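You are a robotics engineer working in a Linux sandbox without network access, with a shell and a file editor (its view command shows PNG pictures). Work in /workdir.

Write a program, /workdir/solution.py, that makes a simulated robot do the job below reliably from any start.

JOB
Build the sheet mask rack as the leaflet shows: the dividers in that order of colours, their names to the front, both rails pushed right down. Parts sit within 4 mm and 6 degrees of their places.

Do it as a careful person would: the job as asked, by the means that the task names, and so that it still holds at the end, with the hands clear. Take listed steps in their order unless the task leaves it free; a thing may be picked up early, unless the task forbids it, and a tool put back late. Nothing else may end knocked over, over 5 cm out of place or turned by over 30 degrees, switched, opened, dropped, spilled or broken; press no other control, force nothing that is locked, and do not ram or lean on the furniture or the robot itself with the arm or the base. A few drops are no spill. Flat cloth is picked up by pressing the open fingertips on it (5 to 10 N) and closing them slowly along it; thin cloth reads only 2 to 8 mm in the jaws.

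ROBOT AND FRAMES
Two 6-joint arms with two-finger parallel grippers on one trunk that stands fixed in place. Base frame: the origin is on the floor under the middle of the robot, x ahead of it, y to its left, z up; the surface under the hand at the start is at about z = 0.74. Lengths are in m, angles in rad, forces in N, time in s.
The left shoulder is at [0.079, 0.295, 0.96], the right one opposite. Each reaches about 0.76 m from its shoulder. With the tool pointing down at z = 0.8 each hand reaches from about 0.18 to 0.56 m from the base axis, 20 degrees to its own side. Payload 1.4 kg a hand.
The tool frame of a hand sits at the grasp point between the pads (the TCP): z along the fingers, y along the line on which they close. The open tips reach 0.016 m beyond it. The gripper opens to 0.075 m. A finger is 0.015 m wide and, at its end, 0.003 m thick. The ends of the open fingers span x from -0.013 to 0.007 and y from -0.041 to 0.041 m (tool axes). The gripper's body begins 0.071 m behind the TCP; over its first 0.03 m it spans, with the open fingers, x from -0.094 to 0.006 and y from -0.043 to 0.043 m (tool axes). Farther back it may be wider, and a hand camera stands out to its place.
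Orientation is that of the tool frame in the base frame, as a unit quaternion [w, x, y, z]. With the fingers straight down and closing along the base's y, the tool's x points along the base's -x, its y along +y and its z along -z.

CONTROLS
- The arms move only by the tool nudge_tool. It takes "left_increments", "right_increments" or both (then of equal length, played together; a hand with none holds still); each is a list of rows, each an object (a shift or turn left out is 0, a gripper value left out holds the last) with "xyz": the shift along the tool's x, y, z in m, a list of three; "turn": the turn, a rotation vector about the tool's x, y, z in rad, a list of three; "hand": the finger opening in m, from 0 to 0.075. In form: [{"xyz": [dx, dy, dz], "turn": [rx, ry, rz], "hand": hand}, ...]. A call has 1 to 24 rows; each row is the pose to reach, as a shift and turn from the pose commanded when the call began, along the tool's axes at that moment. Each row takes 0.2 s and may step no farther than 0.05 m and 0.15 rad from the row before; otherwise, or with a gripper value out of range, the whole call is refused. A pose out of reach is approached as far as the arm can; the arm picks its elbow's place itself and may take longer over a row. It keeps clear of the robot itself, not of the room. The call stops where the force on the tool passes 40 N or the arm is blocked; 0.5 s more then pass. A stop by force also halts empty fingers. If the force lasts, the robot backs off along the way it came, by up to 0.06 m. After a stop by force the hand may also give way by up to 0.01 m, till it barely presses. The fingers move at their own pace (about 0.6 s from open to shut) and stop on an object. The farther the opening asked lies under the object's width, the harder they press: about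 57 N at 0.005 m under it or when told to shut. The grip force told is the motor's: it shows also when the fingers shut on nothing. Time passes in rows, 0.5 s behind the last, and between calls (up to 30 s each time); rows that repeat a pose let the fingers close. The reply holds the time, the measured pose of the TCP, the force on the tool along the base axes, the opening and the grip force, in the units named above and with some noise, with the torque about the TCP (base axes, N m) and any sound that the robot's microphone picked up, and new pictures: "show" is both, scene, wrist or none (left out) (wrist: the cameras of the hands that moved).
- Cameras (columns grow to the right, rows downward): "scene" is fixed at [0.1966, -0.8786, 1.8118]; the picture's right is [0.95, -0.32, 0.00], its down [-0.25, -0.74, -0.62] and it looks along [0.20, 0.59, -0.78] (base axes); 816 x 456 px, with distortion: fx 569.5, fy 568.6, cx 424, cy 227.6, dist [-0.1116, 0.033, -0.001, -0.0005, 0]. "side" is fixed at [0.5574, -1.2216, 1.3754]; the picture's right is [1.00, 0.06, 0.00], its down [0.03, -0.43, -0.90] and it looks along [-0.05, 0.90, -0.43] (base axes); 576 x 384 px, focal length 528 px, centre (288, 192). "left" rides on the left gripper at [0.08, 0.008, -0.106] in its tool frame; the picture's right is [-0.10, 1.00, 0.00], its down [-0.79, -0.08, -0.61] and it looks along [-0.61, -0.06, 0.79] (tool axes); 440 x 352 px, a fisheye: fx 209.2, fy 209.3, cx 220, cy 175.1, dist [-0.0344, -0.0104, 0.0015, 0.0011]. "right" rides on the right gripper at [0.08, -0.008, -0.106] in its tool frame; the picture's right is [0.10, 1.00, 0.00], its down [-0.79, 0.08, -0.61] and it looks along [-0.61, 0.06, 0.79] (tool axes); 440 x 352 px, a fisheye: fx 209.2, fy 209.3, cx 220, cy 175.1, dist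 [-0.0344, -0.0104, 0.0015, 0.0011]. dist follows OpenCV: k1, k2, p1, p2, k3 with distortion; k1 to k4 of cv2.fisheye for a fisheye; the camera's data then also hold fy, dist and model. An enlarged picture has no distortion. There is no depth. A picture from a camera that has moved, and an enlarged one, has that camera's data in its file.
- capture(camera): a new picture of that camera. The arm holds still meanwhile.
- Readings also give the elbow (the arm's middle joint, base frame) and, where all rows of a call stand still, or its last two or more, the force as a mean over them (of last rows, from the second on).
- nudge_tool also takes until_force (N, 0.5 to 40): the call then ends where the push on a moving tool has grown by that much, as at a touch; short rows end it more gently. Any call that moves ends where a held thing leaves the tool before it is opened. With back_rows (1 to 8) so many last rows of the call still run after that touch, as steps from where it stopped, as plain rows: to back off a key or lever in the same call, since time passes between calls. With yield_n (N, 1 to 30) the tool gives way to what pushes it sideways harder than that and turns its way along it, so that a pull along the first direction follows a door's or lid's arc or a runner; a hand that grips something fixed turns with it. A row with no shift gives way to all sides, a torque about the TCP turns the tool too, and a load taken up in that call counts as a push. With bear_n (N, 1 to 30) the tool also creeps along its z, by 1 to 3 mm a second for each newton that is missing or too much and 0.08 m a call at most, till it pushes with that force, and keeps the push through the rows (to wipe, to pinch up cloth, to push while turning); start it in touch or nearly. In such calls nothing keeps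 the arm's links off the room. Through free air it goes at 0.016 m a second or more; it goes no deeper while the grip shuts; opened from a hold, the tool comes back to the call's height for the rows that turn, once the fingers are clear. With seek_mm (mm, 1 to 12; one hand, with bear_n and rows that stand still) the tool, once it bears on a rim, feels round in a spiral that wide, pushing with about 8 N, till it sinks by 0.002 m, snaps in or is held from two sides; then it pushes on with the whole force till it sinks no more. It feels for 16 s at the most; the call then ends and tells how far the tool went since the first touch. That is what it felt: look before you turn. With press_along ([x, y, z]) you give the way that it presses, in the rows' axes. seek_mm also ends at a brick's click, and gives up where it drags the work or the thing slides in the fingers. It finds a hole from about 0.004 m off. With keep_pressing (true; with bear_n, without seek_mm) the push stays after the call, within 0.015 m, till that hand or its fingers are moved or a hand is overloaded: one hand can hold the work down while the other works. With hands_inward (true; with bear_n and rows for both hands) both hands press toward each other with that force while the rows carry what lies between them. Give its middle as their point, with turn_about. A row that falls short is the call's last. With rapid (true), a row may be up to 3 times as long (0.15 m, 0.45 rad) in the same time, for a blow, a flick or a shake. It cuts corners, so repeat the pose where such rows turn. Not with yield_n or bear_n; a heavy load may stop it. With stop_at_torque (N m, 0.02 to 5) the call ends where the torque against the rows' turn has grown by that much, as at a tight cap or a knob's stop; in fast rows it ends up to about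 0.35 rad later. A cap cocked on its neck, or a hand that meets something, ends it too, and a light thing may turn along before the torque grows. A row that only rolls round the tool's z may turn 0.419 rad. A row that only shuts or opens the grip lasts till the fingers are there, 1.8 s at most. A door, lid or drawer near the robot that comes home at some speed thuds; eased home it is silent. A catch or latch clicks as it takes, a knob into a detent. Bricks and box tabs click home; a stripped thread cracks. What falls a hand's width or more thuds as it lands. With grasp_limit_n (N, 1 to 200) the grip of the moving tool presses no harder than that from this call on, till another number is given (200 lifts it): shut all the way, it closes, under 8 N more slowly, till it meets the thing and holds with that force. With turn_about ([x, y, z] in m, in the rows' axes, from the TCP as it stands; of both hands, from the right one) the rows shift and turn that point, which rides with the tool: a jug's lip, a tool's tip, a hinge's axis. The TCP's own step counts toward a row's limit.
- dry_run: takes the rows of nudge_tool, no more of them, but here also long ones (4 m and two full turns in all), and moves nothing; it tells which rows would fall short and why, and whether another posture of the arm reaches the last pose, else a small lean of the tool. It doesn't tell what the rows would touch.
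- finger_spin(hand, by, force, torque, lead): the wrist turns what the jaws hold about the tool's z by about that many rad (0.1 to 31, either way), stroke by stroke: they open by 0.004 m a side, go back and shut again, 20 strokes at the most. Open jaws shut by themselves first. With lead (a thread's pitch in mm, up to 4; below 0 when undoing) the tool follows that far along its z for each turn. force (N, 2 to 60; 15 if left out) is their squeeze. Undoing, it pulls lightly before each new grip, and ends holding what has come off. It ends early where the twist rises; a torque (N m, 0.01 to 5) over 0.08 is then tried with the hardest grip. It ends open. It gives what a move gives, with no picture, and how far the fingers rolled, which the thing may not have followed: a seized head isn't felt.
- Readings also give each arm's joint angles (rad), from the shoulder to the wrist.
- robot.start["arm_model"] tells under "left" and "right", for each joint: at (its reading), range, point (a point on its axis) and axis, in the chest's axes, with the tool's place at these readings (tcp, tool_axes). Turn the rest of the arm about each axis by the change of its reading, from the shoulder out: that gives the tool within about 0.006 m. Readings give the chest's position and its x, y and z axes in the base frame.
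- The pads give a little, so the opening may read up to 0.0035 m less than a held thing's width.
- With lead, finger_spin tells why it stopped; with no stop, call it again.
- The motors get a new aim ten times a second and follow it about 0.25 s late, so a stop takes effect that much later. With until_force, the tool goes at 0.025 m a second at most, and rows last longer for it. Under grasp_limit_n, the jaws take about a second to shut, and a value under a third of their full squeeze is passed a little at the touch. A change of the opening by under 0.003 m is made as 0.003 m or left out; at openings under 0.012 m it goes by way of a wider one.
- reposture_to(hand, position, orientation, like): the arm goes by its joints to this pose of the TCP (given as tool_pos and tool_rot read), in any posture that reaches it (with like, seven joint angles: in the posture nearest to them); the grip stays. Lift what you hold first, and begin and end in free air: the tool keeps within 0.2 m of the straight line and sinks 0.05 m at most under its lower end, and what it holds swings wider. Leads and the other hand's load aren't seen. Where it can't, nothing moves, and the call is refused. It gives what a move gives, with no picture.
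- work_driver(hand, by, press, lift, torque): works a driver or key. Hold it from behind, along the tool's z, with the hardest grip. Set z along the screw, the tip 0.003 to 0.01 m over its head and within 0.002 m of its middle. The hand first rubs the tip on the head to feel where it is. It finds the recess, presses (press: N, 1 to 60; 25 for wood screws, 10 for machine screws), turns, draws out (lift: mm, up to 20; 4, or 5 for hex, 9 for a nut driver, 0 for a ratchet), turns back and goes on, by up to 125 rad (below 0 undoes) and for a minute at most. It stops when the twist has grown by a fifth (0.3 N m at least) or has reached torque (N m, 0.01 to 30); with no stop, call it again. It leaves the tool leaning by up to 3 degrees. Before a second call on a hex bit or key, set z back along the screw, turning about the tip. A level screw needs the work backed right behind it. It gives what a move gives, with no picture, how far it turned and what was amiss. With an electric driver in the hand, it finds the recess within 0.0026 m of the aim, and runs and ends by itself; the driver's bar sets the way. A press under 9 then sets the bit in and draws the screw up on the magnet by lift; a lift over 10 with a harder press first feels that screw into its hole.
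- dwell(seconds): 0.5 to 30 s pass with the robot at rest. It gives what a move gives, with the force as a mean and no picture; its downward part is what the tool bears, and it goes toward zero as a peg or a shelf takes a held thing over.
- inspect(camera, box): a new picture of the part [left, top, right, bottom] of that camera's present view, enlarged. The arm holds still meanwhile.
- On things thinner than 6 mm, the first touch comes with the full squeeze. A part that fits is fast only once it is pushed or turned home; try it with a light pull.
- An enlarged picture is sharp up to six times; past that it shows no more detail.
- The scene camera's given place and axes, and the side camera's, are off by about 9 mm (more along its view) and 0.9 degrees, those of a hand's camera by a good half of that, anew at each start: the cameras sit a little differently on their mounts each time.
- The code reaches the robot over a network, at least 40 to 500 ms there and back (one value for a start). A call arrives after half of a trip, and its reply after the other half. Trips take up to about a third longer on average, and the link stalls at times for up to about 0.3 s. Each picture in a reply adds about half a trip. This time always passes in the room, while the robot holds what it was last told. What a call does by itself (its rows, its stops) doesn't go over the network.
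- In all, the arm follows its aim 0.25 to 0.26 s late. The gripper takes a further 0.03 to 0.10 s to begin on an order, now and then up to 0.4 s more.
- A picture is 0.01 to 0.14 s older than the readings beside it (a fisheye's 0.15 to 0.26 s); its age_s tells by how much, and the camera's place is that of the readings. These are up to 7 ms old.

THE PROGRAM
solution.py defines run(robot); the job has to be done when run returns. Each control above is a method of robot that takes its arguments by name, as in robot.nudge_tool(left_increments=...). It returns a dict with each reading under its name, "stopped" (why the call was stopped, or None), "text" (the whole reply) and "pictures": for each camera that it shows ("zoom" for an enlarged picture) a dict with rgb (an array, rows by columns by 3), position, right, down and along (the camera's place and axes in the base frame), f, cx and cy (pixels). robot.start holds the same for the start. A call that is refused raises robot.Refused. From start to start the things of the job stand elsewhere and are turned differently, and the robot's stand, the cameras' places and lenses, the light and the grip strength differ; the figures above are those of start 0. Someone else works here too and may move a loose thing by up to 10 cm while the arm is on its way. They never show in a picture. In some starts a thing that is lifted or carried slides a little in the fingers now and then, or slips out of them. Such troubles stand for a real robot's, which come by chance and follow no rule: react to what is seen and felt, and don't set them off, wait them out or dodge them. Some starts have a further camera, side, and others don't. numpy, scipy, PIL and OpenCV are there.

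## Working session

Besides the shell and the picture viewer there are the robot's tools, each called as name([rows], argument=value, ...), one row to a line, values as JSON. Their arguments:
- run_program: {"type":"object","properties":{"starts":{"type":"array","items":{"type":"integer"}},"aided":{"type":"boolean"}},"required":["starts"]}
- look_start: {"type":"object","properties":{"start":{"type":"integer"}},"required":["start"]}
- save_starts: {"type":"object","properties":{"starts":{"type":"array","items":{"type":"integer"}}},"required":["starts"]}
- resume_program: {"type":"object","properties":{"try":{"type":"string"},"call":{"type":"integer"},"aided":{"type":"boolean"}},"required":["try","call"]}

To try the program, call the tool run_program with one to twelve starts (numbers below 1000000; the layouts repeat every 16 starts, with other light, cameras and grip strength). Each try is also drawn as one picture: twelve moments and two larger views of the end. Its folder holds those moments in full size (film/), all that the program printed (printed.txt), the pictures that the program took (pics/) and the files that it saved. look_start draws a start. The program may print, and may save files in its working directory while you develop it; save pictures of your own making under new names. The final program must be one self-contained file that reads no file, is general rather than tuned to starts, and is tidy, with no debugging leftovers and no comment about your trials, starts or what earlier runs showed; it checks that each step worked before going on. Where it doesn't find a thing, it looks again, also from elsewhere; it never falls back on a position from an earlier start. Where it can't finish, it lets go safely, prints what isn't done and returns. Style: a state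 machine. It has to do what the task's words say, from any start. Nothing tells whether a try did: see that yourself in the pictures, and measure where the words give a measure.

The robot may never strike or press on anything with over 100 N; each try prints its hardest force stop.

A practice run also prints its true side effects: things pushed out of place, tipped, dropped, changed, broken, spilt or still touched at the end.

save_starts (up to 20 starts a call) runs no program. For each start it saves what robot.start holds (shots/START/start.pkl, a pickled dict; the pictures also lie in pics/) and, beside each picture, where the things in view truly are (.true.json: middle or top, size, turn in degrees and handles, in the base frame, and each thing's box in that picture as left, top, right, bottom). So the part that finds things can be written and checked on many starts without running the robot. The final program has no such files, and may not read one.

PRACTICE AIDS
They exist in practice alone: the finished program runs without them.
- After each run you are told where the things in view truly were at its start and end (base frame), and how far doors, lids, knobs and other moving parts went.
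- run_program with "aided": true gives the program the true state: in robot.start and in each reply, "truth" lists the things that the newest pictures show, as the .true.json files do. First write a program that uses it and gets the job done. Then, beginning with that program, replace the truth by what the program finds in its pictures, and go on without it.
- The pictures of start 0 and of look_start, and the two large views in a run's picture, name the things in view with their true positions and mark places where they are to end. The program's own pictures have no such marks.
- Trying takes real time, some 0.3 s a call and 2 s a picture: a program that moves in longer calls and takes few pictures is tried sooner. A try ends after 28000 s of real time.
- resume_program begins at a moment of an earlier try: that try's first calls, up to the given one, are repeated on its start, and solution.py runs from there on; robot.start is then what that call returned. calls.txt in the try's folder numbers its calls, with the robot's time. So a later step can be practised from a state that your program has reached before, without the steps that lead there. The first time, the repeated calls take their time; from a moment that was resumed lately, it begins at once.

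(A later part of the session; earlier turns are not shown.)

```bash
cd /workdir; cat src/c_vision.py
```

```text
# ------------------------------------------------------------------------------------ vision

# The stretch of log chroma (red over green, blue over both) that each colour covers from its
# palest to its fullest, and the darkest and brightest it gets.
COLOURS = {
    "white": ((-0.02, -0.02), (0.05, -0.15), 35, 255),
    "grey": ((0.02, -0.08), (0.06, -0.17), 45, 255),
    "wood": ((0.17, -0.38), (0.30, -0.75), 25, 255),
    "olive": ((0.12, -0.28), (0.28, -0.85), 0, 95),
    "honey": ((0.18, -0.65), (0.30, -1.90), 15, 255),
    "pomegranate": ((0.24, -0.14), (0.90, -0.08), 15, 255),
    "aloe": ((-0.12, -0.22), (-1.10, -0.32), 10, 255),
    "cucumber": ((-0.14, -0.10), (-1.50, 0.58), 10, 255),
    "blueberry": ((0.00, 0.05), (-0.35, 0.85), 10, 255),
}
TRAY_TINT = np.exp([0.06, 0.02, -0.08])


def likeness(rgb, colour):
    """From 0 to 1: how much each pixel is of that colour."""
    if colour is None:
        return np.ones(rgb.shape[:-1])
    pale, full, darkest, brightest = COLOURS[colour]
    red, green, blue = np.moveaxis(np.log(rgb + 6), -1, 0)
    chroma = np.stack([red - green, blue - (red + green) / 2], -1)
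    miss = rod_distance(chroma, np.array(pale), np.array(full), 0)
    tolerance = 0.07 + 0.12 * np.linalg.norm(chroma - COLOURS["white"][1], axis=-1)
    light = rgb.mean(-1)
    outside = np.maximum(np.maximum(darkest - light, light - brightest), 0)
    return np.exp(-(miss / tolerance) ** 2 - (outside / 20) ** 2)


class Camera(Body):
    """A camera on a hand; its gains take the colour cast out of its pictures."""

    gains = np.ones(3, np.float32)


class View:
    """One picture, taken by a camera of the model."""

    def __init__(self, picture, camera):
        self.camera = camera
        self.rgb = cv2.GaussianBlur(picture["rgb"] * camera.gains, (0, 0), 0.7)
        self.size = np.array(self.rgb.shape[1::-1])
        self.focal = np.array([picture["f"], picture.get("fy", picture["f"])])
        self.centre = np.array([picture["cx"], picture["cy"]])
        self.bend = picture.get("dist")

    def project(self, points):
        """The pixels of points in the room; what the lens cannot see lands far outside."""
        local = transform(invert(self.camera.pose), points)
        off_axis = np.maximum(np.linalg.norm(local[..., :2], axis=-1), 1e-9)
        angle = np.arctan2(off_axis, local[..., 2])
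        if self.bend is None:
            radius = np.tan(np.minimum(angle, 1.5))
        else:
            radius = angle * np.polyval([*self.bend[::-1], 1], angle ** 2) + 10 * (angle > 1.03)
        return local[..., :2] * (radius / off_axis)[..., None] * self.focal + self.centre

    def contains(self, pixels, border=2):
        return ((pixels > border) & (pixels < self.size - 1 - border)).all(-1)

    def sample(self, pixels, image=None):
        return cv2.remap(self.rgb if image is None else image, pixels.astype(np.float32), None,
                         cv2.INTER_LINEAR, borderMode=cv2.BORDER_REPLICATE)

    def hidden(self, points, bodies, owner=None):
        eye = self.camera.pose[:3, 3]
        hidden = np.zeros(len(points), bool)
        for body in bodies:
            margin = -0.4 * MM if body is owner else 1.5 * MM if isinstance(body.shape, ROBOT) else 0.0
            hidden[~hidden] = body.blocks(eye, points[~hidden], margin)
        return hidden

    def colours(self, body, points, bodies):
        """The colours of those of a body's points that are in sight."""
        points = transform(body.pose, points)
        pixels = self.project(points)
        return self.sample(pixels[None])[0][self.contains(pixels) & ~self.hidden(points, bodies, body)]


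class Traces:
    """Points on the model's edges in one view, and the picture's edges that lie across them."""

    # How many picture edges are kept for each point, and the slant under which a face is too thin to tell.
    KEPT, GRAZING = 6, 0.1

    def __init__(self, view, body, bodies):
        self.view, self.body = view, body
        pose, edges = body.pose, body.shape.edges
        points = transform(pose, edges[:, :3])
        step, face, other = (edges[:, i:i + 3] @ pose[:3, :3].T for i in (3, 6, 9))
        sight = unit(view.camera.pose[:3, 3] - points)
        facing, other_facing = (face * sight).sum(1), (other * sight).sum(1)
        pixels = view.project(points)
        kind = edges[:, 12]
        keep = np.where(kind == OUTLINE, np.maximum(facing, other_facing) > self.GRAZING, facing > 0.3)
        keep &= view.contains(pixels, 4)
        keep[keep] = ~view.hidden(points[keep], bodies, body)
        self.kind = np.where((kind == OUTLINE) & (np.minimum(facing, other_facing) > 0), SEAM, kind)[keep]
        self.points, self.pixels = points[keep], pixels[keep]
        slopes = np.stack([view.project(self.points + axis * 1e-5) - self.pixels for axis in np.eye(3)], -1) / 1e-5
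        along = np.einsum("nij,nj->ni", slopes, step[keep])
        outward = np.where(kind[:, None] == DARK, other, face + other)[keep]
        self.across = unit(along[:, ::-1] * [1, -1])
        self.across *= np.sign(np.einsum("ni,nij,nj->n", self.across, slopes, outward) + 1e-9)[:, None]
        self.slope = np.einsum("ni,nij->nj", self.across, slopes)
        self.weight = edges[keep, 13] * np.minimum(np.linalg.norm(along, axis=1) / 6, 1)
        self.weight *= np.where(self.kind == SEAM, 0.4, 1)

    def leverage(self, body):
        """Pixels across the edges for each of the body's six motions."""
        sign = int(self.body.rides_on(body)) - int(self.view.camera.rides_on(body))
        pose = body.pose
        moment = np.cross(self.points - pose[:3, 3], self.slope)
        return sign * np.hstack([self.slope @ pose[:3, :3], moment @ pose[:3, :3]])

    def search(self, reach):
        """The offsets and strengths of the best picture edges within reach of each point."""
        taps = np.arange(-reach - 4, reach + 5)
        line = self.pixels[:, None] + taps[:, None] * self.across[:, None]
        along = self.across[:, None, ::-1] * [1, -1]
        rgb = sum(self.view.sample(line + k * along) for k in (-1.5, 0, 1.5)) / 3
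        change = rgb[:, 5:-3] - rgb[:, 3:-5]
        steep = np.where(self.kind[:, None] == DARK, np.maximum(-change.mean(2), 0),
                         np.sqrt((change ** 2).mean(2)))
        contrast = np.maximum(steep - 1.5, 0) / (rgb[:, 4:-4].mean(2) + 15)
        like = likeness(rgb, self.body.colour)
        inner, outer = like[:, 2:-6], like[:, 7:-1]
        strength = contrast / (contrast + 0.07) * np.select(
            [self.kind[:, None] == OUTLINE, self.kind[:, None] == SEAM],
            [(0.45 + 0.55 * inner) * (1 - 0.4 * outer), 0.45 + 0.55 * np.minimum(inner, outer)],
            contrast / (contrast + 0.1) * 1.3)
        before, here, after = steep[:, :-2], steep[:, 1:-1], steep[:, 2:]
        peak = (here > before) & (here >= after) & self.view.contains(line[:, 5:-5])
        offsets = taps[5:-5] + 0.5 * (after - before) / np.maximum(2 * here - before - after, 1e-6) * peak
        strength = strength[:, 1:-1] * peak
        best = np.argsort(-strength * (1 - 0.3 * np.abs(offsets) / reach), axis=1)[:, :self.KEPT]
        return np.take_along_axis(offsets, best, 1), np.take_along_axis(strength, best, 1)


def agreement(offsets, strengths, shift, width):
    return strengths * np.exp(-0.5 * ((offsets - shift[:, None]) / width) ** 2)


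def scatter_search(lever, weight, offsets, strengths, reach):
    """The motion (in standard deviations) that lays most edges right, by the cross-entropy method."""
    random = np.random.default_rng(0)
    bins = np.arange(-reach, reach + 1)
    gains, directions = np.linalg.eigh((lever * weight[:, None]).T @ lever / weight.sum())
    directions = directions[:, gains > 0.05]
    if not directions.size:
        return np.zeros(lever.shape[1])
    lever = (lever @ directions).astype(np.float32)
    mean, cover = np.zeros(directions.shape[1]), np.eye(directions.shape[1]) * 1.3
    for width in np.geomspace(max(reach / 7, 2), 1.5, 8):
        table = (strengths[..., None] * np.exp(-0.5 * ((offsets[..., None] - bins) / width) ** 2)).max(1)
        table[:, [0, -1]] = 0
        table = (table * weight[:, None]).astype(np.float32)
        trials = random.multivariate_normal(mean, cover, 500)
        trials[0] = mean
        index = np.clip(trials.astype(np.float32) @ lever.T + (reach + 0.5), 0, 2 * reach).astype(np.int32)
        score = table.ravel()[index + np.arange(len(table)) * len(bins)].sum(1) / weight.sum()
        elite = trials[np.argsort(0.001 * (trials ** 2).sum(1) - score)[:40]]
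        mean, cover = elite[:15].mean(0), 0.25 * cover + np.atleast_2d(np.cov(elite.T))
    return directions @ mean


def fit(views, bodies, targets, free, rough=True):
    """Moves the free bodies till the targets' edges lie on those of the pictures.

    free maps each body to the standard deviations of its six motions.
    """
    origin = {body: body.local for body in free}
    sigma = np.concatenate(list(free.values()))
    for first in (rough, False, False):
        traces = [Traces(view, target, bodies) for view in views for target in targets]
        traces = [trace for trace in traces if trace.weight.sum() > 0.1]
        if not traces:
            return
        lever = np.vstack([np.hstack([trace.leverage(body) for body in free]) for trace in traces]) * sigma
        weight = np.concatenate([trace.weight for trace in traces])
        reach = int(np.clip(2.5 * np.percentile(np.linalg.norm(lever, axis=1), 90), 8, 48)) if first else 8
        offsets, strengths = (np.vstack(part) for part in zip(*(trace.search(reach) for trace in traces)))
        strayed = np.concatenate([difference(origin[body], body.local) for body in free]) / np.maximum(sigma, 1e-9)
        strayed[sigma == 0] = 0
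        motion = scatter_search(lever, weight, offsets, strengths, reach) if first else np.zeros(len(sigma))
        for width in (3, 2.5, 2, 1.5, 1.2, 1, 1) if first else (1.5, 1.2, 1, 0.9, 0.9):
            votes = agreement(offsets, strengths, lever @ motion, width)
            total = votes.sum(1)
            aim = (votes * offsets).sum(1) / (total + 1e-9)
            trust = weight * total / (total + 0.15) / width ** 2
            motion = np.linalg.solve((lever * trust[:, None]).T @ lever + np.eye(len(sigma)),
                                     lever.T @ (trust * aim) - strayed)
        for body, step in zip(free, (motion * sigma).reshape(-1, 6)):
            body.local = moved(body.local, step)


def support(views, bodies, targets):
    """How much of the targets' edges is in sight, and the share of it that the pictures bear out."""
    seen = matched = 0.0
    for view, target in itertools.product(views, targets):
        trace = Traces(view, target, bodies)
        if len(trace.weight):
            best = agreement(*trace.search(5), np.zeros(len(trace.weight)), 1.0).max(1)
            seen += trace.weight.sum()
            matched += trace.weight @ np.minimum(best / 0.2, 1)
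    return seen, matched / (seen + 2)


def lay_out(view, body, bodies, plane, axes):
    """The picture on the x-y plane of a pose: its edges (at twice their angle) and the body's colour."""
    grid = transform(plane, np.stack([*np.meshgrid(*axes), np.zeros((len(axes[1]), len(axes[0])))], -1).reshape(-1, 3))
    pixels = view.project(grid)
    seen = view.contains(pixels)
    seen[seen] = ~view.hidden(grid[seen], [other for other in bodies if isinstance(other.shape, ROBOT)])
    seen = cv2.erode(seen.reshape(len(axes[1]), -1).astype(np.float32), np.ones((3, 3)))
    rgb = view.sample(pixels.reshape(*seen.shape, 2))
    dx, dy = (cv2.Sobel(rgb, -1, *order) / 4 / (rgb.mean(2, keepdims=True) + 15) for order in ((1, 0), (0, 1)))
    grain = ((dx + 1j * dy) ** 2).mean(2)
    grain /= np.abs(grain) + 0.08 ** 2
    return (np.dstack([grain.real, grain.imag, likeness(rgb, body.colour) - 0.3]) * seen[..., None]).astype(np.float32)


def sweep(view, body, bodies, plane, extent, turns, count=3):
    """The likeliest poses of a body that can slide and turn in the x-y plane of a pose."""
    cell = 2 * MM
    into = invert(plane) @ body.pose
    edges = body.shape.edges
    points, steps = transform(into, edges[:, :3]), edges[:, 3:6] @ into[:3, :3].T
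    flat = (np.abs(points[:, 2]) < 2.5 * MM) & (np.abs(steps[:, 2]) < 1 * MM)
    points, steps = points[flat, :2], steps[flat, :2]
    inside = transform(into, body.shape.face)[:, :2]
    half = int(np.linalg.norm(points, axis=1).max() / cell) + 3
    axes = [np.arange(-int(e / cell) - half, int(e / cell) + half + 1) * cell for e in extent]
    maps = cv2.GaussianBlur(lay_out(view, body, bodies, plane, axes), (0, 0), 1.0)
    found = []
    for turn in turns:
        spin = frame(turn=EZ * turn)[:2, :2]
        model = -((steps @ spin.T) @ [1, 1j]) ** 2
        model /= np.abs(model) * len(model)
        template = np.zeros((2 * half + 1, 2 * half + 1, 3), np.float32)
        for channel, places, values in ((0, points, model.real), (1, points, model.imag), (2, inside, 0.5 / len(inside))):
            columns, rows = (np.round(places @ spin.T / cell).astype(int) + half).T
            np.add.at(template, (rows, columns, channel), values)
        _, score, _, (column, row) = cv2.minMaxLoc(cv2.matchTemplate(maps, template, cv2.TM_CCORR))
        found.append((score, axes[0][column + half], axes[1][row + half], turn))
    best = []
    for _, *place in sorted(found, reverse=True):
        if all((np.abs(np.subtract(place, other)) > [12 * MM, 12 * MM, 7 * DEG]).any() for other in best):
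            best.append(place)
    return [plane @ frame([x, y, 0], EZ * turn) @ into for x, y, turn in best[:count]]


def rummage(view, body, bodies, place, count=4):
    """The likeliest poses of a plate that lies or leans anyhow near a place on the table.

    Many random poses are rated, and the best of them are then jolted ever more finely.
    """
    cell, half, random = 2 * MM, 130, np.random.default_rng(0)
    plane = frame([*place, TABLE + 30 * MM])
    maps = lay_out(view, body, bodies, plane, [np.arange(-half, half + 1) * cell] * 2)
    eye, middle = view.camera.pose[:3, 3] - plane[:3, 3], body.shape.face.mean(0)
    rim = body.shape.edges[body.shape.edges[:, 6] > 0.9][::3]
    points = np.vstack([rim[:, :3], rim[:, :3] + rim[:, 3:6] / 2, body.shape.face[::5]]) - middle

    def poses_of(trials):
        """Trials hold x, y, the height of the lowest point and a quaternion."""
        poses = np.tile(np.eye(4), (len(trials), 1, 1))
        poses[:, :3, :3] = Rotation.from_quat(trials[:, 3:]).as_matrix()
        lowest = (poses[:, 2, :3] @ points[:len(rim)].T).min(1)
        poses[:, :3, 3] = np.c_[trials[:, :2], np.clip(trials[:, 2], 0, BaseShape.TOP) - lowest + TABLE - plane[2, 3]]
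        return poses

    def rated(trials, blurred):
        poses = poses_of(trials)
        rays = transform(poses, points) - eye
        spots = (eye[:2] - rays[..., :2] * eye[2] / rays[..., 2:]) / cell + half
        found = cv2.remap(blurred, spots.astype(np.float32), None, cv2.INTER_LINEAR)
        steps = (spots[:, len(rim):2 * len(rim)] - spots[:, :len(rim)]) @ [1, 1j]
        edges = -(np.conj(steps ** 2) / (np.abs(steps) + 1e-9) * (found[:, :len(rim), :2] @ [1, 1j])).real.mean(1)
        facing = np.abs((poses[:, :3, 0] * unit(rays[:, -1])).sum(1))
        return (edges + 0.3 * found[:, 2 * len(rim):, 2].mean(1)) * np.minimum(facing / 0.6, 1)

    trials = np.c_[random.uniform([-0.14, -0.14, 0], [0.14, 0.14, BaseShape.TOP], (300000, 3)), random.normal(size=(300000, 4))]
    trials[:, 3:] = unit(trials[:, 3:])
    blurred = cv2.GaussianBlur(maps, (0, 0), 3.5)
    scores = np.concatenate([rated(some, blurred) for some in np.split(trials, 30)])
    for size in np.geomspace(3.5, 0.8, 16):
        blurred = cv2.GaussianBlur(maps, (0, 0), size)
        trials = trials[np.argsort(-scores)[:int(300 * size)], None]
        trials = trials + random.normal(size=(len(trials), 16, 7)) * size * np.r_[[1 * MM] * 3, [0.008] * 4] * (np.arange(16) > 0)[:, None]
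        scores = rated(trials.reshape(-1, 7), blurred).reshape(len(trials), -1)
        trials, scores = trials[np.arange(len(trials)), scores.argmax(1)], scores.max(1)
    best = []
    for pose in plane @ poses_of(trials[np.argsort(-scores)]) @ frame(-middle):
        if all(np.abs(transform(pose, rim[:, :3]) - transform(other, rim[:, :3])).max() > 25 * MM for other in best):
            best.append(pose)
    return best[:count]
```

```bash
cd /workdir; cat src/d_arm.py
```

```text
# -------------------------------------------------------------------------------------- arms

class Setback(Exception):
    """A step did not work out; the part at hand is begun anew."""


class OutOfReach(Setback):
    """Seen from close by, a chosen grip is out of reach; nothing has been touched yet."""


class LoadUnseen(Setback):
    """The fingers still hold the part, but it is not seen where it was in them."""


class Kinematics:
    """Closed-form kinematics of one arm, for stacks of poses and of joint angles."""

    def __init__(self, start, side):
        model, used = start["arm_model"][side], [0, 1, 3, 4, 5, 6]
        chest = from_axes(start["chest position"], *start["chest axes"])
        self.zero, self.limits = np.array(model["at"])[used], np.array(model["range"])[used]
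        self.points = transform(chest, np.array(model["point"])[used])
        self.axes = unit(np.array(model["axis"])[used] @ chest[:3, :3].T)
        self.tool = chest @ from_axes(model["tcp"], *model["tool_axes"])
        (tool,), (points,), (axes,) = self.forward(np.array([[0, 0, np.pi / 2, 0, np.pi / 2, 0]]))
        upper, fore = points[2] - points[1], points[3] - points[2]
        wrist = np.r_[points[4, :2], points[5, 2]]
        self.column = points[0, :2]
        self.shoulder = np.array([points[1, 0] - points[0, 0], points[1, 2]])
        self.lengths = np.hypot(*upper[::2]), np.hypot(*fore[::2]), wrist[0] - points[3, 0]
        self.slopes = np.arctan2(upper[2], upper[0]), np.arctan2(fore[2], fore[0])
        self.signs = np.sign([axes[0, 2], axes[4, 2], axes[5, 0]])
        self.wrist = transform(invert(tool), wrist)

    def forward(self, joints):
        """The tool's poses, and a point on each joint's axis with that axis."""
        pose, points, axes = np.tile(np.eye(4), (len(joints), 1, 1)), [], []
        for angles, point, axis in zip((joints - self.zero).T, self.points, self.axes):
            points.append(transform(pose, point))
            axes.append(pose[:, :3, :3] @ axis)
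            joint = np.tile(np.eye(4), (len(joints), 1, 1))
            joint[:, :3, :3] = Rotation.from_rotvec(angles[:, None] * axis).as_matrix()
            joint[:, :3, 3] = point - joint[:, :3, :3] @ point
            pose = pose @ joint
        return pose @ self.tool, np.stack(points, 1), np.stack(axes, 1)

    def inverse(self, poses):
        """Joint angles, and the reach that is left (below zero where a pose is out of reach)."""
        upper, fore, link = self.lengths
        wrist = transform(poses, self.wrist)
        dx, dy = (wrist[:, :2] - self.column).T
        swing = np.arctan2(dy, dx)
        cos, sin = np.cos(swing), np.sin(swing)
        x, z = poses[:, :3, 0], poses[:, :3, 2]
        pitch = np.arctan2(z[:, 2], z[:, 0] * cos + z[:, 1] * sin)
        pitch -= 2 * np.pi * (pitch > np.pi / 2)
        out = np.hypot(dx, dy) - link * np.cos(pitch) - self.shoulder[0]
        up = wrist[:, 2] - link * np.sin(pitch) - self.shoulder[1]
        span = np.hypot(out, up)
        bend = np.arccos(np.clip((span ** 2 - upper ** 2 - fore ** 2) / (2 * upper * fore), -1, 1))
        lift = self.slopes[0] - np.arctan2(up, out) - np.arctan2(fore * np.sin(bend), upper + fore * np.cos(bend))
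        elbow = bend - self.slopes[0] + self.slopes[1]
        sway = np.arcsin(np.clip(z[:, 1] * cos - z[:, 0] * sin, -1, 1))
        level = np.c_[np.sin(pitch) * cos, np.sin(pitch) * sin, -np.cos(pitch)]
        roll = np.arctan2((np.cross(level, x) * z).sum(1), (level * x).sum(1))
        joints = np.c_[self.signs[0] * swing, lift, np.pi / 2 + elbow, -pitch - lift - elbow,
                       np.pi / 2 + self.signs[1] * sway, self.signs[2] * roll]
        room = np.minimum(joints - self.limits[:, 0], self.limits[:, 1] - joints).min(1)
        return joints, np.minimum(upper + fore - span, 0.25 * (room - 0.03))


class Arm:
    """One arm with its hand in the model. Poses are true ones: the readings' error is learnt."""

    # Offsets of the joints, their sag, and the model's place against the robot's frame.
    ERROR_SIZES = np.r_[np.array([1.5, 2, 2, 2, 2, 2, 0, 2, 2, 8, 4, 0]) * DEG, spread([10, 10, 4], [0.4, 0.4, 2.5])]
    LOOK_NOISE = spread(2, 0.5)

    def __init__(self, robot, side):
        self.robot, self.side = robot, side
        self.sign = 1 if side == "left" else -1
        self.kinematics = Kinematics(robot.start, side)
        self.hand = Body(side + " hand", PalmShape())
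        self.fingers = [Body(side + " finger", FingerShape(s), parent=self.hand) for s in (-1, 1)]
        self.motor = Body(side + " wrist motor", BlockShape([0, -30, -30], [92, 30, 30]), parent=self.hand)
        self.load, self.calibrated, self.fell_short = None, False, False
        self.lessons, self.last_look = [], None
        self.weights, self.cover = np.zeros(len(self.ERROR_SIZES)), np.eye(len(self.ERROR_SIZES))
        self.take_readings(robot.start)
        self.lens = robot.start["pictures"][side]
        mount = from_axes(*(self.lens[key] for key in ("position", "right", "down", "along")))
        self.camera = Camera(side + " camera", parent=self.hand, local=invert(self.read) @ mount)

    @property
    def pose(self):
        return self.hand.local

    def take_readings(self, reply):
        w, *xyz = reply[self.side + "_tool_rot"]
        self.read = frame(reply[self.side + "_tool_pos"], Rotation.from_quat([*xyz, w]).as_rotvec())
        self.width, self.force = reply[self.side + "_grip_width"], np.array(reply[self.side + "_force"])
        self.hand.local = self.offset(self.read[None], self.error(self.read[None]))[0]
        for finger in self.fingers:
            finger.local = frame(EY * finger.shape.side * self.width / 2)
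        _, (end,), _ = self.rods(self.pose[None])[-1]
        along = unit(transform(invert(self.pose), end) - self.kinematics.wrist)
        self.motor.local = from_axes(self.kinematics.wrist, along, np.cross(EZ, along), EZ)

    @staticmethod
    def offset(poses, errors):
        result = poses.copy()
        result[:, :3, 3] += errors[:, :3]
        result[:, :3, :3] = Rotation.from_rotvec(errors[:, 3:]).as_matrix() @ poses[:, :3, :3]
        return result

    def error_terms(self, poses):
        _, points, axes = self.kinematics.forward(self.kinematics.inverse(poses)[0])
        tip, mass = poses[:, None, :3, 3], transform(poses, [-0.044, 0, -0.12])[:, None]
        joints = np.concatenate([np.cross(axes, tip - points), axes], 2)
        sag = joints * (np.cross(mass - points, -EZ) * axes).sum(2)[..., None]
        place = np.tile(np.eye(6), (len(poses), 1, 1))
        place[:, 3:, :3] = np.cross(np.eye(3), tip - [0.45, -0.1, TABLE])
        return np.swapaxes(np.concatenate([joints, sag, place], 1), 1, 2) * self.ERROR_SIZES

    def nearness(self, poses):
        """From 1 at the pose of the last look to 0 far from it."""
        if self.last_look is None:
            return np.zeros(len(poses))
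        gap = poses[:, :3] - self.last_look[0][:3]
        return np.exp(-(gap[:, :, 3] ** 2).sum(1) / 0.15 ** 2 - (gap[:, :, :3] ** 2).sum((1, 2)) / 0.7 ** 2)

    def error(self, poses):
        rest = 0 if self.last_look is None else self.nearness(poses)[:, None] * self.last_look[1]
        return self.error_terms(poses) @ self.weights + rest

    def doubt(self):
        return self.doubt_at(self.read)

    def doubt_at(self, pose):
        """How far the hand may be from where the model has it."""
        terms = self.error_terms(pose[None])[0]
        variance = np.diag(terms @ self.cover @ terms.T) + 2 * self.LOOK_NOISE ** 2
        size = np.sqrt(variance.reshape(2, 3).mean(1)).repeat(3)
        return np.maximum(size * np.sqrt(1 - self.nearness(pose[None])[0]), spread(1.5, 0.4))

    def learn(self):
        """Takes the hand's pose in the model, as a look has just found it, for the true one."""
        error = np.r_[self.pose[:3, 3] - self.read[:3, 3],
                      Rotation.from_matrix(self.pose[:3, :3] @ self.read[:3, :3].T).as_rotvec()]
        terms = self.error_terms(self.read[None])[0]
        if self.nearness(self.read[None])[0] > 0.9:
            self.lessons.pop()
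        self.lessons.append(np.c_[terms, error] / self.LOOK_NOISE[:, None])
        table = np.vstack(self.lessons[-25:])
        self.cover = np.linalg.inv(table[:, :-1].T @ table[:, :-1] + np.eye(len(self.weights)))
        self.weights = self.cover @ table[:, :-1].T @ table[:, -1]
        self.last_look = self.read, error - terms @ self.weights

    def as_read(self, poses):
        """What the readings will say when the hand truly is at these poses."""
        read = poses = np.array(poses)
        for _ in range(3):
            read = self.offset(poses, -self.error(read))
        return read

    def solve(self, poses):
        return self.kinematics.inverse(self.as_read(poses))

    def poses_at(self, joints):
        read = self.kinematics.forward(joints)[0]
        return self.offset(read, self.error(read))

    def rods(self, poses):
        """Ends and radii of the elbow, the forearm and the wrist's motors."""
        _, points, axes = self.kinematics.forward(self.kinematics.inverse(poses)[0])
        wrist = transform(poses, self.kinematics.wrist)
        elbow, end = points[:, 2], points[:, 3]
        upward = unit(np.cross(end - elbow, axes[:, 2]))
        return [(elbow, 0.6 * elbow + 0.4 * points[:, 1], 0.07),
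                (elbow + 0.03 * upward, end, 0.045),
                (end - 0.015 * axes[:, 3], end + 0.015 * axes[:, 3], 0.038),
                (wrist, wrist - 0.069 * axes[:, 4], 0.038)]

    def own_gap(self, poses):
        """The gap between the camera on its stalk and the upper arm."""
        _, points, _ = self.kinematics.forward(self.kinematics.inverse(poses)[0])
        return rod_distance(transform(poses, self.camera.local[:3, 3]), points[:, 1], points[:, 2], 0.05)

    def run(self, rows, **options):
        reply = self.robot.nudge_tool(**{self.side + "_increments": rows}, **options)
        self.take_readings(reply)
        self.fell_short = any("out of reach" in key for key in reply)
        return reply

    def move(self, *poses, pace=25 * MM, rest=1, **options):
        """Goes through the poses in straight lines. Returns why it was stopped, if it was."""
        path = [self.read]
        for goal in self.as_read(poses):
            origin = path[-1]
            step = difference(origin, goal)
            count = max(1, int(np.ceil(max(np.linalg.norm(step[:3]) / pace, np.linalg.norm(step[3:]) / 0.11) - 0.05)))
            path += [moved(origin, step * (k + 1) / count) for k in range(count)]
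        path = path[1:] + path[-1:] * rest
        for first in range(0, len(path), 20):
            steps = [difference(self.read, pose) for pose in path[first:first + 20]]
            if np.linalg.norm(steps[0][:3]) > 0.048 or np.linalg.norm(steps[0][3:]) > 0.145:
                return "fell behind"
            reply = self.run([{"xyz": step[:3].tolist(), "turn": step[3:].tolist()} for step in steps], **options)
            if reply["stopped"] or "leant on" in reply["text"]:
                return reply["stopped"] or "it leans on something"
        return None

    def home_in(self, goal, tolerance):
        """Moves to the goal, and again as long as the joints' friction leaves the hand short of it."""
        for _ in range(2):
            stopped = self.move(goal, pace=12 * MM, rest=4)
            if stopped or (np.abs(difference(goal, self.pose)) < tolerance).all():
                return stopped
        return None

    def grip(self, opening, force=200):
        if abs(opening - self.width) > 1.5 * MM:
            self.run([{"hand": float(opening)}] * 3, grasp_limit_n=force)

    def take(self, part):
        """Shuts the fingers on the part, which lines up with the pads."""
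        self.grip(0)
        if not self.feels(part):
            return False
        grip = invert(part.pose) @ self.pose
        axis, sides = part.shape.jaws(grip)
        turn = frame(turn=np.cross(grip[:3, 1], axis * np.sign(grip[:3, 1] @ axis)))[:3, :3]
        middle = grip[:3, 3] + axis * (sides.mean() - axis @ grip[:3, 3])
        part.parent, part.local = self.hand, invert(from_axes(middle, *(turn @ grip[:3, :3]).T))
        self.load, part.fallen = part, False
        return True

    def feels(self, part):
        _, sides = part.shape.jaws(invert(part.pose) @ self.pose)
        return -2.6 * MM < self.width - np.ptp(sides) < 1.5 * MM
```

```bash
cd /workdir; cat src/e_cell.py
```

```text
# ---------------------------------------------------------------------------- the table's model

# The leaflet's plates from the back to the front: colour, shoulder height and place of the tab.
PLATES = (("white", 135, None), ("olive", 97, -34.5), ("cucumber", 97, 0), ("blueberry", 97, 34.5),
          ("pomegranate", 85, -34.5), ("honey", 85, 0), ("aloe", 85, 34.5))
WIDE_OPEN = 75 * MM
NOTCH_FLOOR, EAR_TOP = 62 * MM, 70 * MM
RAIL_TEETH = 11 * MM
MOST_SWAY = 3.6 * DEG
# How a dropped rail may lie: the height of its top over the table, and its pose under that top.
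RAIL_ATTITUDES = [((rest + 2 * half) * MM, frame(-EZ * half * MM, EY * roll * DEG) @ frame(-EZ * 11.5 * MM))
                  for roll, half in ((90, 6), (0, 11.5), (180, 11.5)) for rest in (3, 20)]
RAIL_IN_TRAY = frame([-92 * MM, 0, TrayShape.FLOOR])
LEAFLET_BEHIND_BASE, LEAFLET_LEAN = 160 * MM, 30 * DEG


class Stand(Body):
    """The base or a tray; drawn is how far the robot has pulled it towards itself."""

    def __init__(self, name, shape, colour, first_look):
        super().__init__(name, shape, colour, local=frame([0.42, first_look, TABLE]))
        self.drawn = 0.0


class Part(Body):
    """A plate or a rail, with its seat on the base."""

    def __init__(self, name, shape, colour, seat):
        super().__init__(name, shape, colour)
        self.seat = seat
        self.is_rail, self.has_name = colour == "wood", colour not in ("wood", "white")
        self.known = self.placed = self.fallen = False
        # Finger openings to come at it and to leave it, how high it may seem to stand when it is home,
        # and where it may wait above its seat: a plate high up if it can, lest it has slid down in the fingers.
        self.wide, self.narrow = 2 * shape.high[0] + np.array([22, 3 if self.is_rail else 5]) * MM
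        self.play = (2.5 if self.is_rail else 5) * MM
        self.waiting = np.array([(0, np.sign(seat[1, 3]) * 25, 45)] if self.is_rail else [(-25, 0, 78), (-25, 0, 50)]) * MM

    @property
    def loose(self):
        """Whether nothing keeps it in its place on or near its stand."""
        return self.fallen or self.is_rail and not self.placed

    @property
    def rest_pose(self):
        """Plates sway freely in their slots, so they count as upright."""
        return upright(self.pose) if isinstance(self.parent, Stand) and not self.fallen else self.pose

    def opening_for(self, grip):
        return min(self.wide + np.ptp(self.shape.jaws(grip)[1]) - 2 * self.shape.high[0], WIDE_OPEN)

    def height_above(self, pose):
        """How far its higher end stands above where it would be in that pose."""
        ends = lattice([0], [self.shape.low[1], self.shape.high[1]], [0])
        return transform(self.pose, ends)[:, 2].max() - pose[2, 3]

    def lowered(self, shift, tilt, turn=0.0):
        """A rail's pose on the base: shifted to the back, outward and up, its top tilted outward."""
        outward = np.sign(self.seat[1, 3])
        pivot = frame(self.seat[:3, 3] + EZ * RAIL_TEETH)
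        step = frame(np.multiply(shift, [MM, outward * MM, MM]), -EX * outward * tilt * DEG)
        return pivot @ step @ invert(pivot) @ self.seat @ frame(turn=EZ * turn)

    def reseat(self, lean=None):
        """Keeps a part within the play of its seat or slot; given a lean, as the rack would stand then."""
        if self.loose:
            return
        if self.is_rail:
            home, play = self.seat, spread([1, 4, 0], 0)
        else:
            slots = self.parent.shape.SLOTS
            home = frame([slots[np.abs(slots - self.local[0, 3]).argmin()], 0, self.parent.shape.FLOOR])
            play = spread([0, 1 if self.placed else 15, 0], EY * MOST_SWAY / DEG)
        step = np.clip(difference(home, self.local), -play, play)
        if lean is not None and self.placed:
            step[1 if self.is_rail else 4] = -lean * NOTCH_FLOOR if self.is_rail else lean
        self.local = moved(home, step)

    def slack(self):
        """How freely it may lie where it is."""
        if not isinstance(self.parent, Stand):
            closing = np.abs(self.local[1, :3])
            return spread(2 - 1.3 * closing, 0.6 + 0.9 * closing)
        if self.fallen:
            return spread(2, 1)
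        if self.placed:
            return spread([0.5, 1, 0], [0, 1, 0]) if self.is_rail else spread([0.3, 1, 0.3], [0.3, 1.5, 0.3])
        return spread([2, 2, 0], [0, 0, 1]) if self.is_rail else spread([0.4, 1.5, 0], [0, 2, 0.4])


class Cell:
    """What is where, and the looking that keeps it so."""

    def __init__(self, robot):
        self.robot = robot
        self.arms = {side: Arm(robot, side) for side in ("right", "left")}
        self.platform = Body("platform", PLATFORM)
        self.base = Stand("base", BaseShape(), "wood", -0.13)
        self.trays = {side: Stand(side + " tray", TrayShape(), "grey", y) for side, y in (("right", -0.40), ("left", 0.16))}
        self.stands, self.leaflet_foot = [], np.inf
        self.plates = [Part("back plate" if tab is None else colour + " divider", plate_shape(shoulder, tab), colour,
                            frame([x, 0, BaseShape.FLOOR])) for x, (colour, shoulder, tab) in zip(BaseShape.SLOTS, PLATES)]
        self.rails = {side: Part(side + " rail", rail_shape(), "wood",
                                 frame([0, y * MM, BaseShape.FLOOR + NOTCH_FLOOR - RAIL_TEETH], EZ * np.pi / 2))
                      for side, y in (("left", 66.5), ("right", -66.5))}
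        self.parts = self.plates + list(self.rails.values())
        self.setbacks, self.random = 0, np.random.default_rng(0)

    def whims(self, count):
        """Noise for the planner's merits, so that after a setback it chooses differently."""
        return self.random.normal(0, 0.1 * min(self.setbacks, 4), count)

    def other(self, arm):
        return self.arms["left" if arm.side == "right" else "right"]

    def bodies(self):
        hands = [body for arm in self.arms.values() for body in (arm.hand, arm.motor, *arm.fingers)]
        return hands + [self.platform] + self.stands + [part for part in self.parts if part.known]

    def riders(self, stand):
        return [part for part in self.parts if part.known and part.parent is stand]

    def fixtures(self, stand):
        """The stand and those of its parts that cannot be shifted on it."""
        return [stand] + [part for part in self.riders(stand) if not part.loose]

    def free_slots(self, stand, among):
        return [frame([x, 0, stand.shape.FLOOR]) for x in sorted(among)
                if all(part.is_rail or part.fallen or abs(part.local[0, 3] - x) > 14 * MM for part in self.riders(stand))]

    def sways(self):
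        """How far each plate on the base leans to the back at the height of the rails."""
        return np.array([transform(plate.local, EZ * EAR_TOP)[0] - plate.seat[0, 3] for plate in self.plates])

    def view(self, arm, points=None):
        """A new picture from the arm's camera, enlarged round the points if there are any."""
        if points is None:
            return View(self.robot.capture(camera=arm.side)["pictures"][arm.side], arm.camera)
        pixels = np.clip(View(arm.lens, arm.camera).project(points), [85, 35], [355, 270])
        half = np.clip(np.ptp(pixels, axis=0).max() / 2 + 9, 36, 120)
        middle = np.clip((pixels.min(0) + pixels.max(0)) / 2, [80 + half, 30 + half], [360 - half, 300 - half])
        box = np.r_[middle - half, middle + half].round().astype(int).tolist()
        return View(self.robot.inspect(camera=arm.side, box=box)["pictures"]["zoom"], arm.camera)

    def share(self, views, targets):
        return support(views, self.bodies(), targets)[1]

    def calibrate(self, arm):
        """Finds the camera's true place on the hand from the open fingers in its picture."""
        mount = arm.camera.local
        view = self.view(arm, transform(arm.pose, lattice([7], [-55, 55], [-30, 22]) * MM))
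        trials = [(0.7, places_of(arm.camera))]
        for depth in (-5 * MM, 0, 5 * MM):
            arm.camera.local = mount @ frame(EZ * depth)
            for size in (4, 2):
                fit([view], [], arm.fingers, {arm.camera: spread(size, 0)})
            trials.append((support([view], [], arm.fingers)[1], places_of(arm.camera)))
        arm.calibrated = keep_best(trials) > 0.7
        return arm.calibrated

    def best_of(self, stand, poses, arm, view):
        """Fits the stand from each of the poses and keeps the best. Returns that fit's support."""
        hand, trials, targets = arm.pose, [], self.fixtures(stand)
        for pose in poses:
            arm.hand.local, stand.local = hand, pose
            fit([view], self.bodies(), targets, {arm.hand: arm.doubt(), stand: spread([6, 6, 0], [0, 0, 2])})
            seen, share = support([view], self.bodies(), targets)
            trials.append((share * min(seen / 40, 1), places_of(stand, arm.hand)))
        return keep_best(trials)

    def locate(self, arm, stand, least, pinned):
        """Searches the table round the stand's last place for it. Pinned, it places the hand instead.

        A find counts only if nearly all of the stand is in the picture; less is kept as a hint.
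        """
        before, hand, shape = stand.local, arm.pose, stand.shape
        stand.local = frame(before[:3, 3])
        turns = np.arange(-45, 46, 3) * DEG
        view = self.view(arm)
        poses = sweep(view, stand, self.bodies(), shifted(stand.local, EZ * shape.TOP), (0.18, 0.16), turns)
        slots = np.array([frame(EX * k * (shape.SLOTS[0] - shape.SLOTS[1])) for k in (0, -1, 1, 2, 3)])
        self.best_of(stand, [*(poses[0] @ slots), *poses[1:], before], arm, view)
        view = self.view(arm, transform(stand.pose, shape.surface * [1.4, 1.15, 1]))
        self.best_of(stand, stand.local @ slots[:3], arm, view)
        share = self.best_of(stand, [stand.local], arm, view)
        in_view = view.contains(view.project(transform(stand.pose, shape.surface))).mean()
        if pinned:
            drift = stand.local @ invert(before)
        else:
            turn = Rotation.from_matrix(arm.pose[:3, :3] @ hand[:3, :3].T).as_rotvec()
            drift = frame(arm.pose[:3, 3] * [1, 1, 0], turn * EZ) @ frame(-hand[:3, 3] * [1, 1, 0])
        arm.hand.local, stand.local = invert(drift) @ arm.pose, invert(drift) @ stand.local
        if share * np.sqrt(in_view) < least:
            arm.hand.local = hand
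            if share < 0.6:
                stand.local = before
            return False
        if not self.stands:
            self.leaflet_foot = self.base.pose[0, 3] + LEAFLET_BEHIND_BASE
        if stand not in self.stands:
            self.stands.append(stand)
        if stand is not self.base:
            self.balance(view, stand)
        arm.learn()
        return True

    def forget(self, stand):
        """Drops what is known of a tray's plates, so that they cannot keep up a wrong fit."""
        if stand is not self.base and len(self.fixtures(stand)) > 1:
            for part in self.riders(stand):
                part.known = False
            stand.shape = TrayShape()

    def balance(self, view, tray):
        """Sets the camera's gains so that the tray's floor has its usual tint."""
        colours = view.colours(tray, tray.shape.face, self.bodies())
        floor = np.median(colours[colours.mean(1) >= np.median(colours.mean(1))], axis=0)
        view.camera.gains = view.camera.gains * (TRAY_TINT * floor.mean() / floor).astype(np.float32)

    def take_stock(self, arm, stand):
        """Finds out which of the missing plates stand in which of the stand's free slots."""
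        view = self.view(arm, transform(stand.pose, lattice([-110, 115], [-100, 100], [0, 110]) * MM))
        plates, slots = [plate for plate in self.plates if not plate.known], self.free_slots(stand, stand.shape.SLOTS)
        scores, places = np.zeros((len(plates), len(slots))), {}
        for (i, plate), (j, slot) in itertools.product(enumerate(plates), enumerate(slots)):
            plate.parent, plate.local, plate.fallen = stand, slot, False
            if self.colour_share(view, plate) > 0.25:
                fit([view], self.bodies(), [plate], {plate: spread([1, 3, 1], [0, 2, 0.5])})
                scores[i, j] = self.colour_share(view, plate) * self.share([view], [plate])
                places[i, j] = shifted(slot, EY * plate.local[1, 3])
        found = [(i, j) for i, j in zip(*linear_sum_assignment(scores, maximize=True)) if scores[i, j] > 0.25]
        for i, j in found:
            plates[i].local, plates[i].known = places[i, j], True
        fit([view], self.bodies(), self.fixtures(stand),
            {part: part.slack() for part in self.fixtures(stand)[1:]} | {arm.hand: spread(1, 0.3)})
        self.settle([arm], [view], stand)
        for i, j in found:
            plates[i].known = self.share([view], [plates[i]]) > 0.55
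            if plates[i].known and stand is not self.base:
                stand.shape = TrayShape(stand.shape.used | {slots[j][0, 3]})

    def loose_poses(self, view, part, stand, place):
        """The poses that a picture suggests for a part near a place, each with whether it has fallen there."""
        others, turns = self.bodies(), np.arange(-90, 270, 3) * DEG
        if not part.is_rail:
            yield from ((pose, True) for pose in rummage(view, part, others, place))
            return
        standing = TrayShape.FLOOR + part.shape.high[2], frame(-EZ * part.shape.high[2])
        for fallen, (height, attitude) in enumerate([standing] + RAIL_ATTITUDES):
            top = shifted(stand.pose, np.r_[place - stand.pose[:2, 3], height])
            part.local = invert(stand.pose) @ top @ attitude
            for pose in sweep(view, part, others, top, (0.13, 0.13), turns if fallen else turns[:60], 2 if fallen else 4):
                on_table = not fallen and all(tray.distance(pose[:3, 3]) > 2 * MM for tray in self.trays.values())
                yield shifted(pose, -EZ * TrayShape.FLOOR * on_table), fallen > 0

    def find_loose(self, arm, part, stand, place):
        """Searches round a place for a standing rail or a fallen part; each likely find gets a close look."""
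        part.known, part.parent = False, stand
        others, best = self.bodies(), (0.8, part.local, part.fallen, False)
        for pose, part.fallen in self.loose_poses(self.view(arm), part, stand, place):
            part.local = invert(stand.pose) @ pose
            if min(other.distance(transform(part.pose, part.shape.face)).min() for other in others) < -5 * MM:
                continue
            view = self.view(arm, transform(part.pose, part.shape.surface * 1.3))
            if part.has_name and not self.turn_name_right(view, part):
                continue
            for size in (4, 2, 1) if part.fallen else (1.5,):
                fit([view], others, [part], {part: size * part.slack()})
            seen, share = support([view], others, [part])
            best = max(best, (share * min(seen / 80, 1), part.local, part.fallen, True), key=itemgetter(0))
            if best[0] > 0.9:
                break
        _, part.local, part.fallen, part.known = best

    def turn_name_right(self, view, plate):
        """Turns a divider over in the model unless the face in sight is printed just if it is the front.

        Returns whether enough of that face is in sight to tell.
        """
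        side = np.sign(transform(invert(plate.pose), view.camera.pose[:3, 3])[0])
        strips = [view.colours(plate, lattice([2 * side], heights, range(-28, 29, 2))[:, [0, 2, 1]] * MM, self.bodies())
                  for heights in (range(44, 55, 2), range(14, 31, 3))]
        if min(map(len, strips)) < 80:
            return False
        name, plain = (np.percentile(np.abs(np.diff(strip, axis=0)).sum(1), 75) for strip in strips)
        if (name > 3 * plain) != (side < 0):
            plate.local = plate.local @ frame(turn=EZ * np.pi)
        return True

    def colour_share(self, view, plate):
        """How much of a plate's upper front, where it is in sight, has its colour."""
        face = plate.shape.face
        colours = view.colours(plate, face[face[:, 2] > EAR_TOP - 2 * MM] + EX * plate.shape.low[0], self.bodies())
        return likeness(colours, plate.colour).sum() / (len(colours) + 1)

    def settle(self, arms, views, stand):
        """The fine fit of hands, stand, its parts and what the hands hold, all at once."""
        parts = self.riders(stand) + [arm.load for arm in arms if arm.load]
        free = {arm.hand: spread(2, 0.5) for arm in arms}
        free.update({part: part.slack() for part in parts})
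        fit(views, self.bodies(), [stand] + parts, free, rough=False)

    def place_hands(self, views, stand, unrest, by_load):
        """Fits each hand against the stand; if much stays unmatched, once more with a wider search.

        A hand that holds something goes first, so that its load can be a landmark for the other.
        """
        targets = self.fixtures(stand)
        for count, arm in enumerate(sorted(views, key=lambda arm: arm.load is None)):
            doubt = np.hypot(arm.doubt(), count * unrest / 2)
            start, trials = places_of(arm.hand, stand), []
            for freedom, handicap in ((doubt, 0), (np.hypot(doubt, spread(6, 1)), 0.04)):
                restore(start)
                fit([views[arm]], self.bodies(), targets, {arm.hand: freedom, stand: unrest * (count == 0)})
                trials.append((self.share([views[arm]], targets) - handicap, places_of(arm.hand, stand)))
                if keep_best(trials) > 0.86:
                    break
            if by_load and arm.load:
                targets.append(arm.load)

    def look(self, arms, stand, shown=(), unrest=1.0, least=0.65):
        """Brings the hands and the stand up to date. Returns the views, or None if they don't fit."""
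        focus = np.vstack([transform(body.pose, body.shape.surface) for body in (stand, *shown)])
        views = [self.view(arm, focus) for arm in arms]
        riders, holders = self.riders(stand), [arm for arm in arms if arm.load]
        loads, trials = [arm.load for arm in holders], []
        before = places_of(stand, *riders, *loads, *(arm.hand for arm in arms))
        guesses = [(lean, False) for lean in self.likely_leans(stand)]
        if len(views) > 1 and any(not load.is_rail for load in loads):
            guesses.append((None, True))
        for lean, by_load in guesses:
            restore(before)
            for part in riders:
                part.reseat(lean)
            self.place_hands(dict(zip(arms, views)), stand, unrest * spread([3, 3, 0], [0, 0, 1]), by_load)
            for load in loads:
                fit(views, self.bodies(), [load], {load: load.slack() * [1, 3, 3, 2, 1, 1]})
            trials.append((self.share(views, self.fixtures(stand) + loads), places_of(*before)))
        keep_best(trials)
        for part in riders:
            fit(views, self.bodies(), [part], {part: part.slack() if part.is_rail or part.fallen else spread(0, [0, 2.5, 0])})
        self.settle(arms, views, stand)
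        if len(views) > 1 and any(self.follow_slide(arm, views, spread(0, 0)) for arm in holders):
            self.settle(arms, views, stand)
        if not all(self.borne_out(view, stand, least) for view in views):
            restore(before)
            return None
        for part in riders:
            if part.fallen or part.loose and stand is not self.base:
                seen, share = support(views, self.bodies(), [part])
                part.known = seen < 20 or share > 0.55
        for arm in arms:
            arm.learn()
        return views

    def likely_leans(self, stand):
        """None for the plates as they were; a full rack may also have swayed as a whole."""
        if stand is not self.base or not all(plate.placed for plate in self.plates):
            return [None]
        was = np.median(self.sways()) / EAR_TOP
        return [None] + [lean for lean in (-MOST_SWAY, 0, MOST_SWAY) if abs(lean - was) > MOST_SWAY / 3]

    def follow_slide(self, holder, views, doubt):
        """Searches the plane of the pads for a held part that is not seen in its place.

        Only a plainly better match between the pads counts. Returns whether there was one.
        """
        part, hand = holder.load, holder.pose
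        share = self.share(views, [part])
        if share > 0.72 or by_edges(invert(part.local)):
            return False
        trials = [(max(share + 0.12, 0.75), places_of(holder.hand, part))]
        side = next(view for view in views if view.camera is not holder.camera)
        facing = np.sign(transform(invert(hand), side.camera.pose[:3, 3])[1])
        face = hand @ frame(EY * facing * part.shape.high[0], EX * np.pi / 2)
        for pose in sweep(side, part, self.bodies(), face, (0.065, 0.065), np.arange(-60, 61, 3) * DEG):
            holder.hand.local, part.local = hand, invert(hand) @ pose
            fit(views, self.bodies(), [part], {holder.hand: doubt, part: part.slack()})
            if part.shape.face_distance(transform(invert(part.local), lattice([0], [0], [0, 15]) * MM)).min() < 6 * MM:
                trials.append((self.share(views, [part]), places_of(holder.hand, part)))
        return keep_best(trials) > trials[0][0]

    def look_at_load(self, holder):
        """Finds what one hand holds with the other hand's camera."""
        part, watcher = holder.load, self.other(holder)
        view = self.view(watcher, transform(part.pose, part.shape.surface * 1.3))
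        before, doubt = places_of(holder.hand, part), np.hypot(holder.doubt(), watcher.doubt())
        fit([view], self.bodies(), [part], {holder.hand: doubt, part: part.slack()})
        share, fitted = self.share([view], [part]), places_of(*before)
        restore(before)
        if share < 0.72 and self.follow_slide(holder, [view], doubt):
            return True
        return keep_best([(0.6, before), (share, fitted)]) > 0.6

    def borne_out(self, view, stand, least):
        """Whether the picture shows the stand where the model has it, and not a groove's step away."""
        targets = self.fixtures(stand)
        seen, share = support([view], self.bodies(), targets)
        for x in (-28, 28) if stand is self.base else ():
            with stand.imagined_at(stand.local @ frame(EX * x * MM)):
                other_seen, other_share = support([view], self.bodies(), targets)
            if other_seen > 0.7 * seen and other_share > share + 0.03:
                return False
        return seen > 25 and share > least

    def gap_under(self, views, part, berth):
        """How far a part stands above a berth at its higher end; infinite if it is not seen there."""
        part.parent, part.local, part.fallen = self.base, berth, False
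        if part.is_rail:
            part.local = shifted(berth, EX * np.median(self.sways()))
        fit(views, self.bodies(), [part], {part: spread([0.4, 0.6, 4], [2, 3, 0.3])})
        part.known = self.share(views, [part]) > 0.6
        return part.height_above(self.base.pose @ berth) if part.known else np.inf
```

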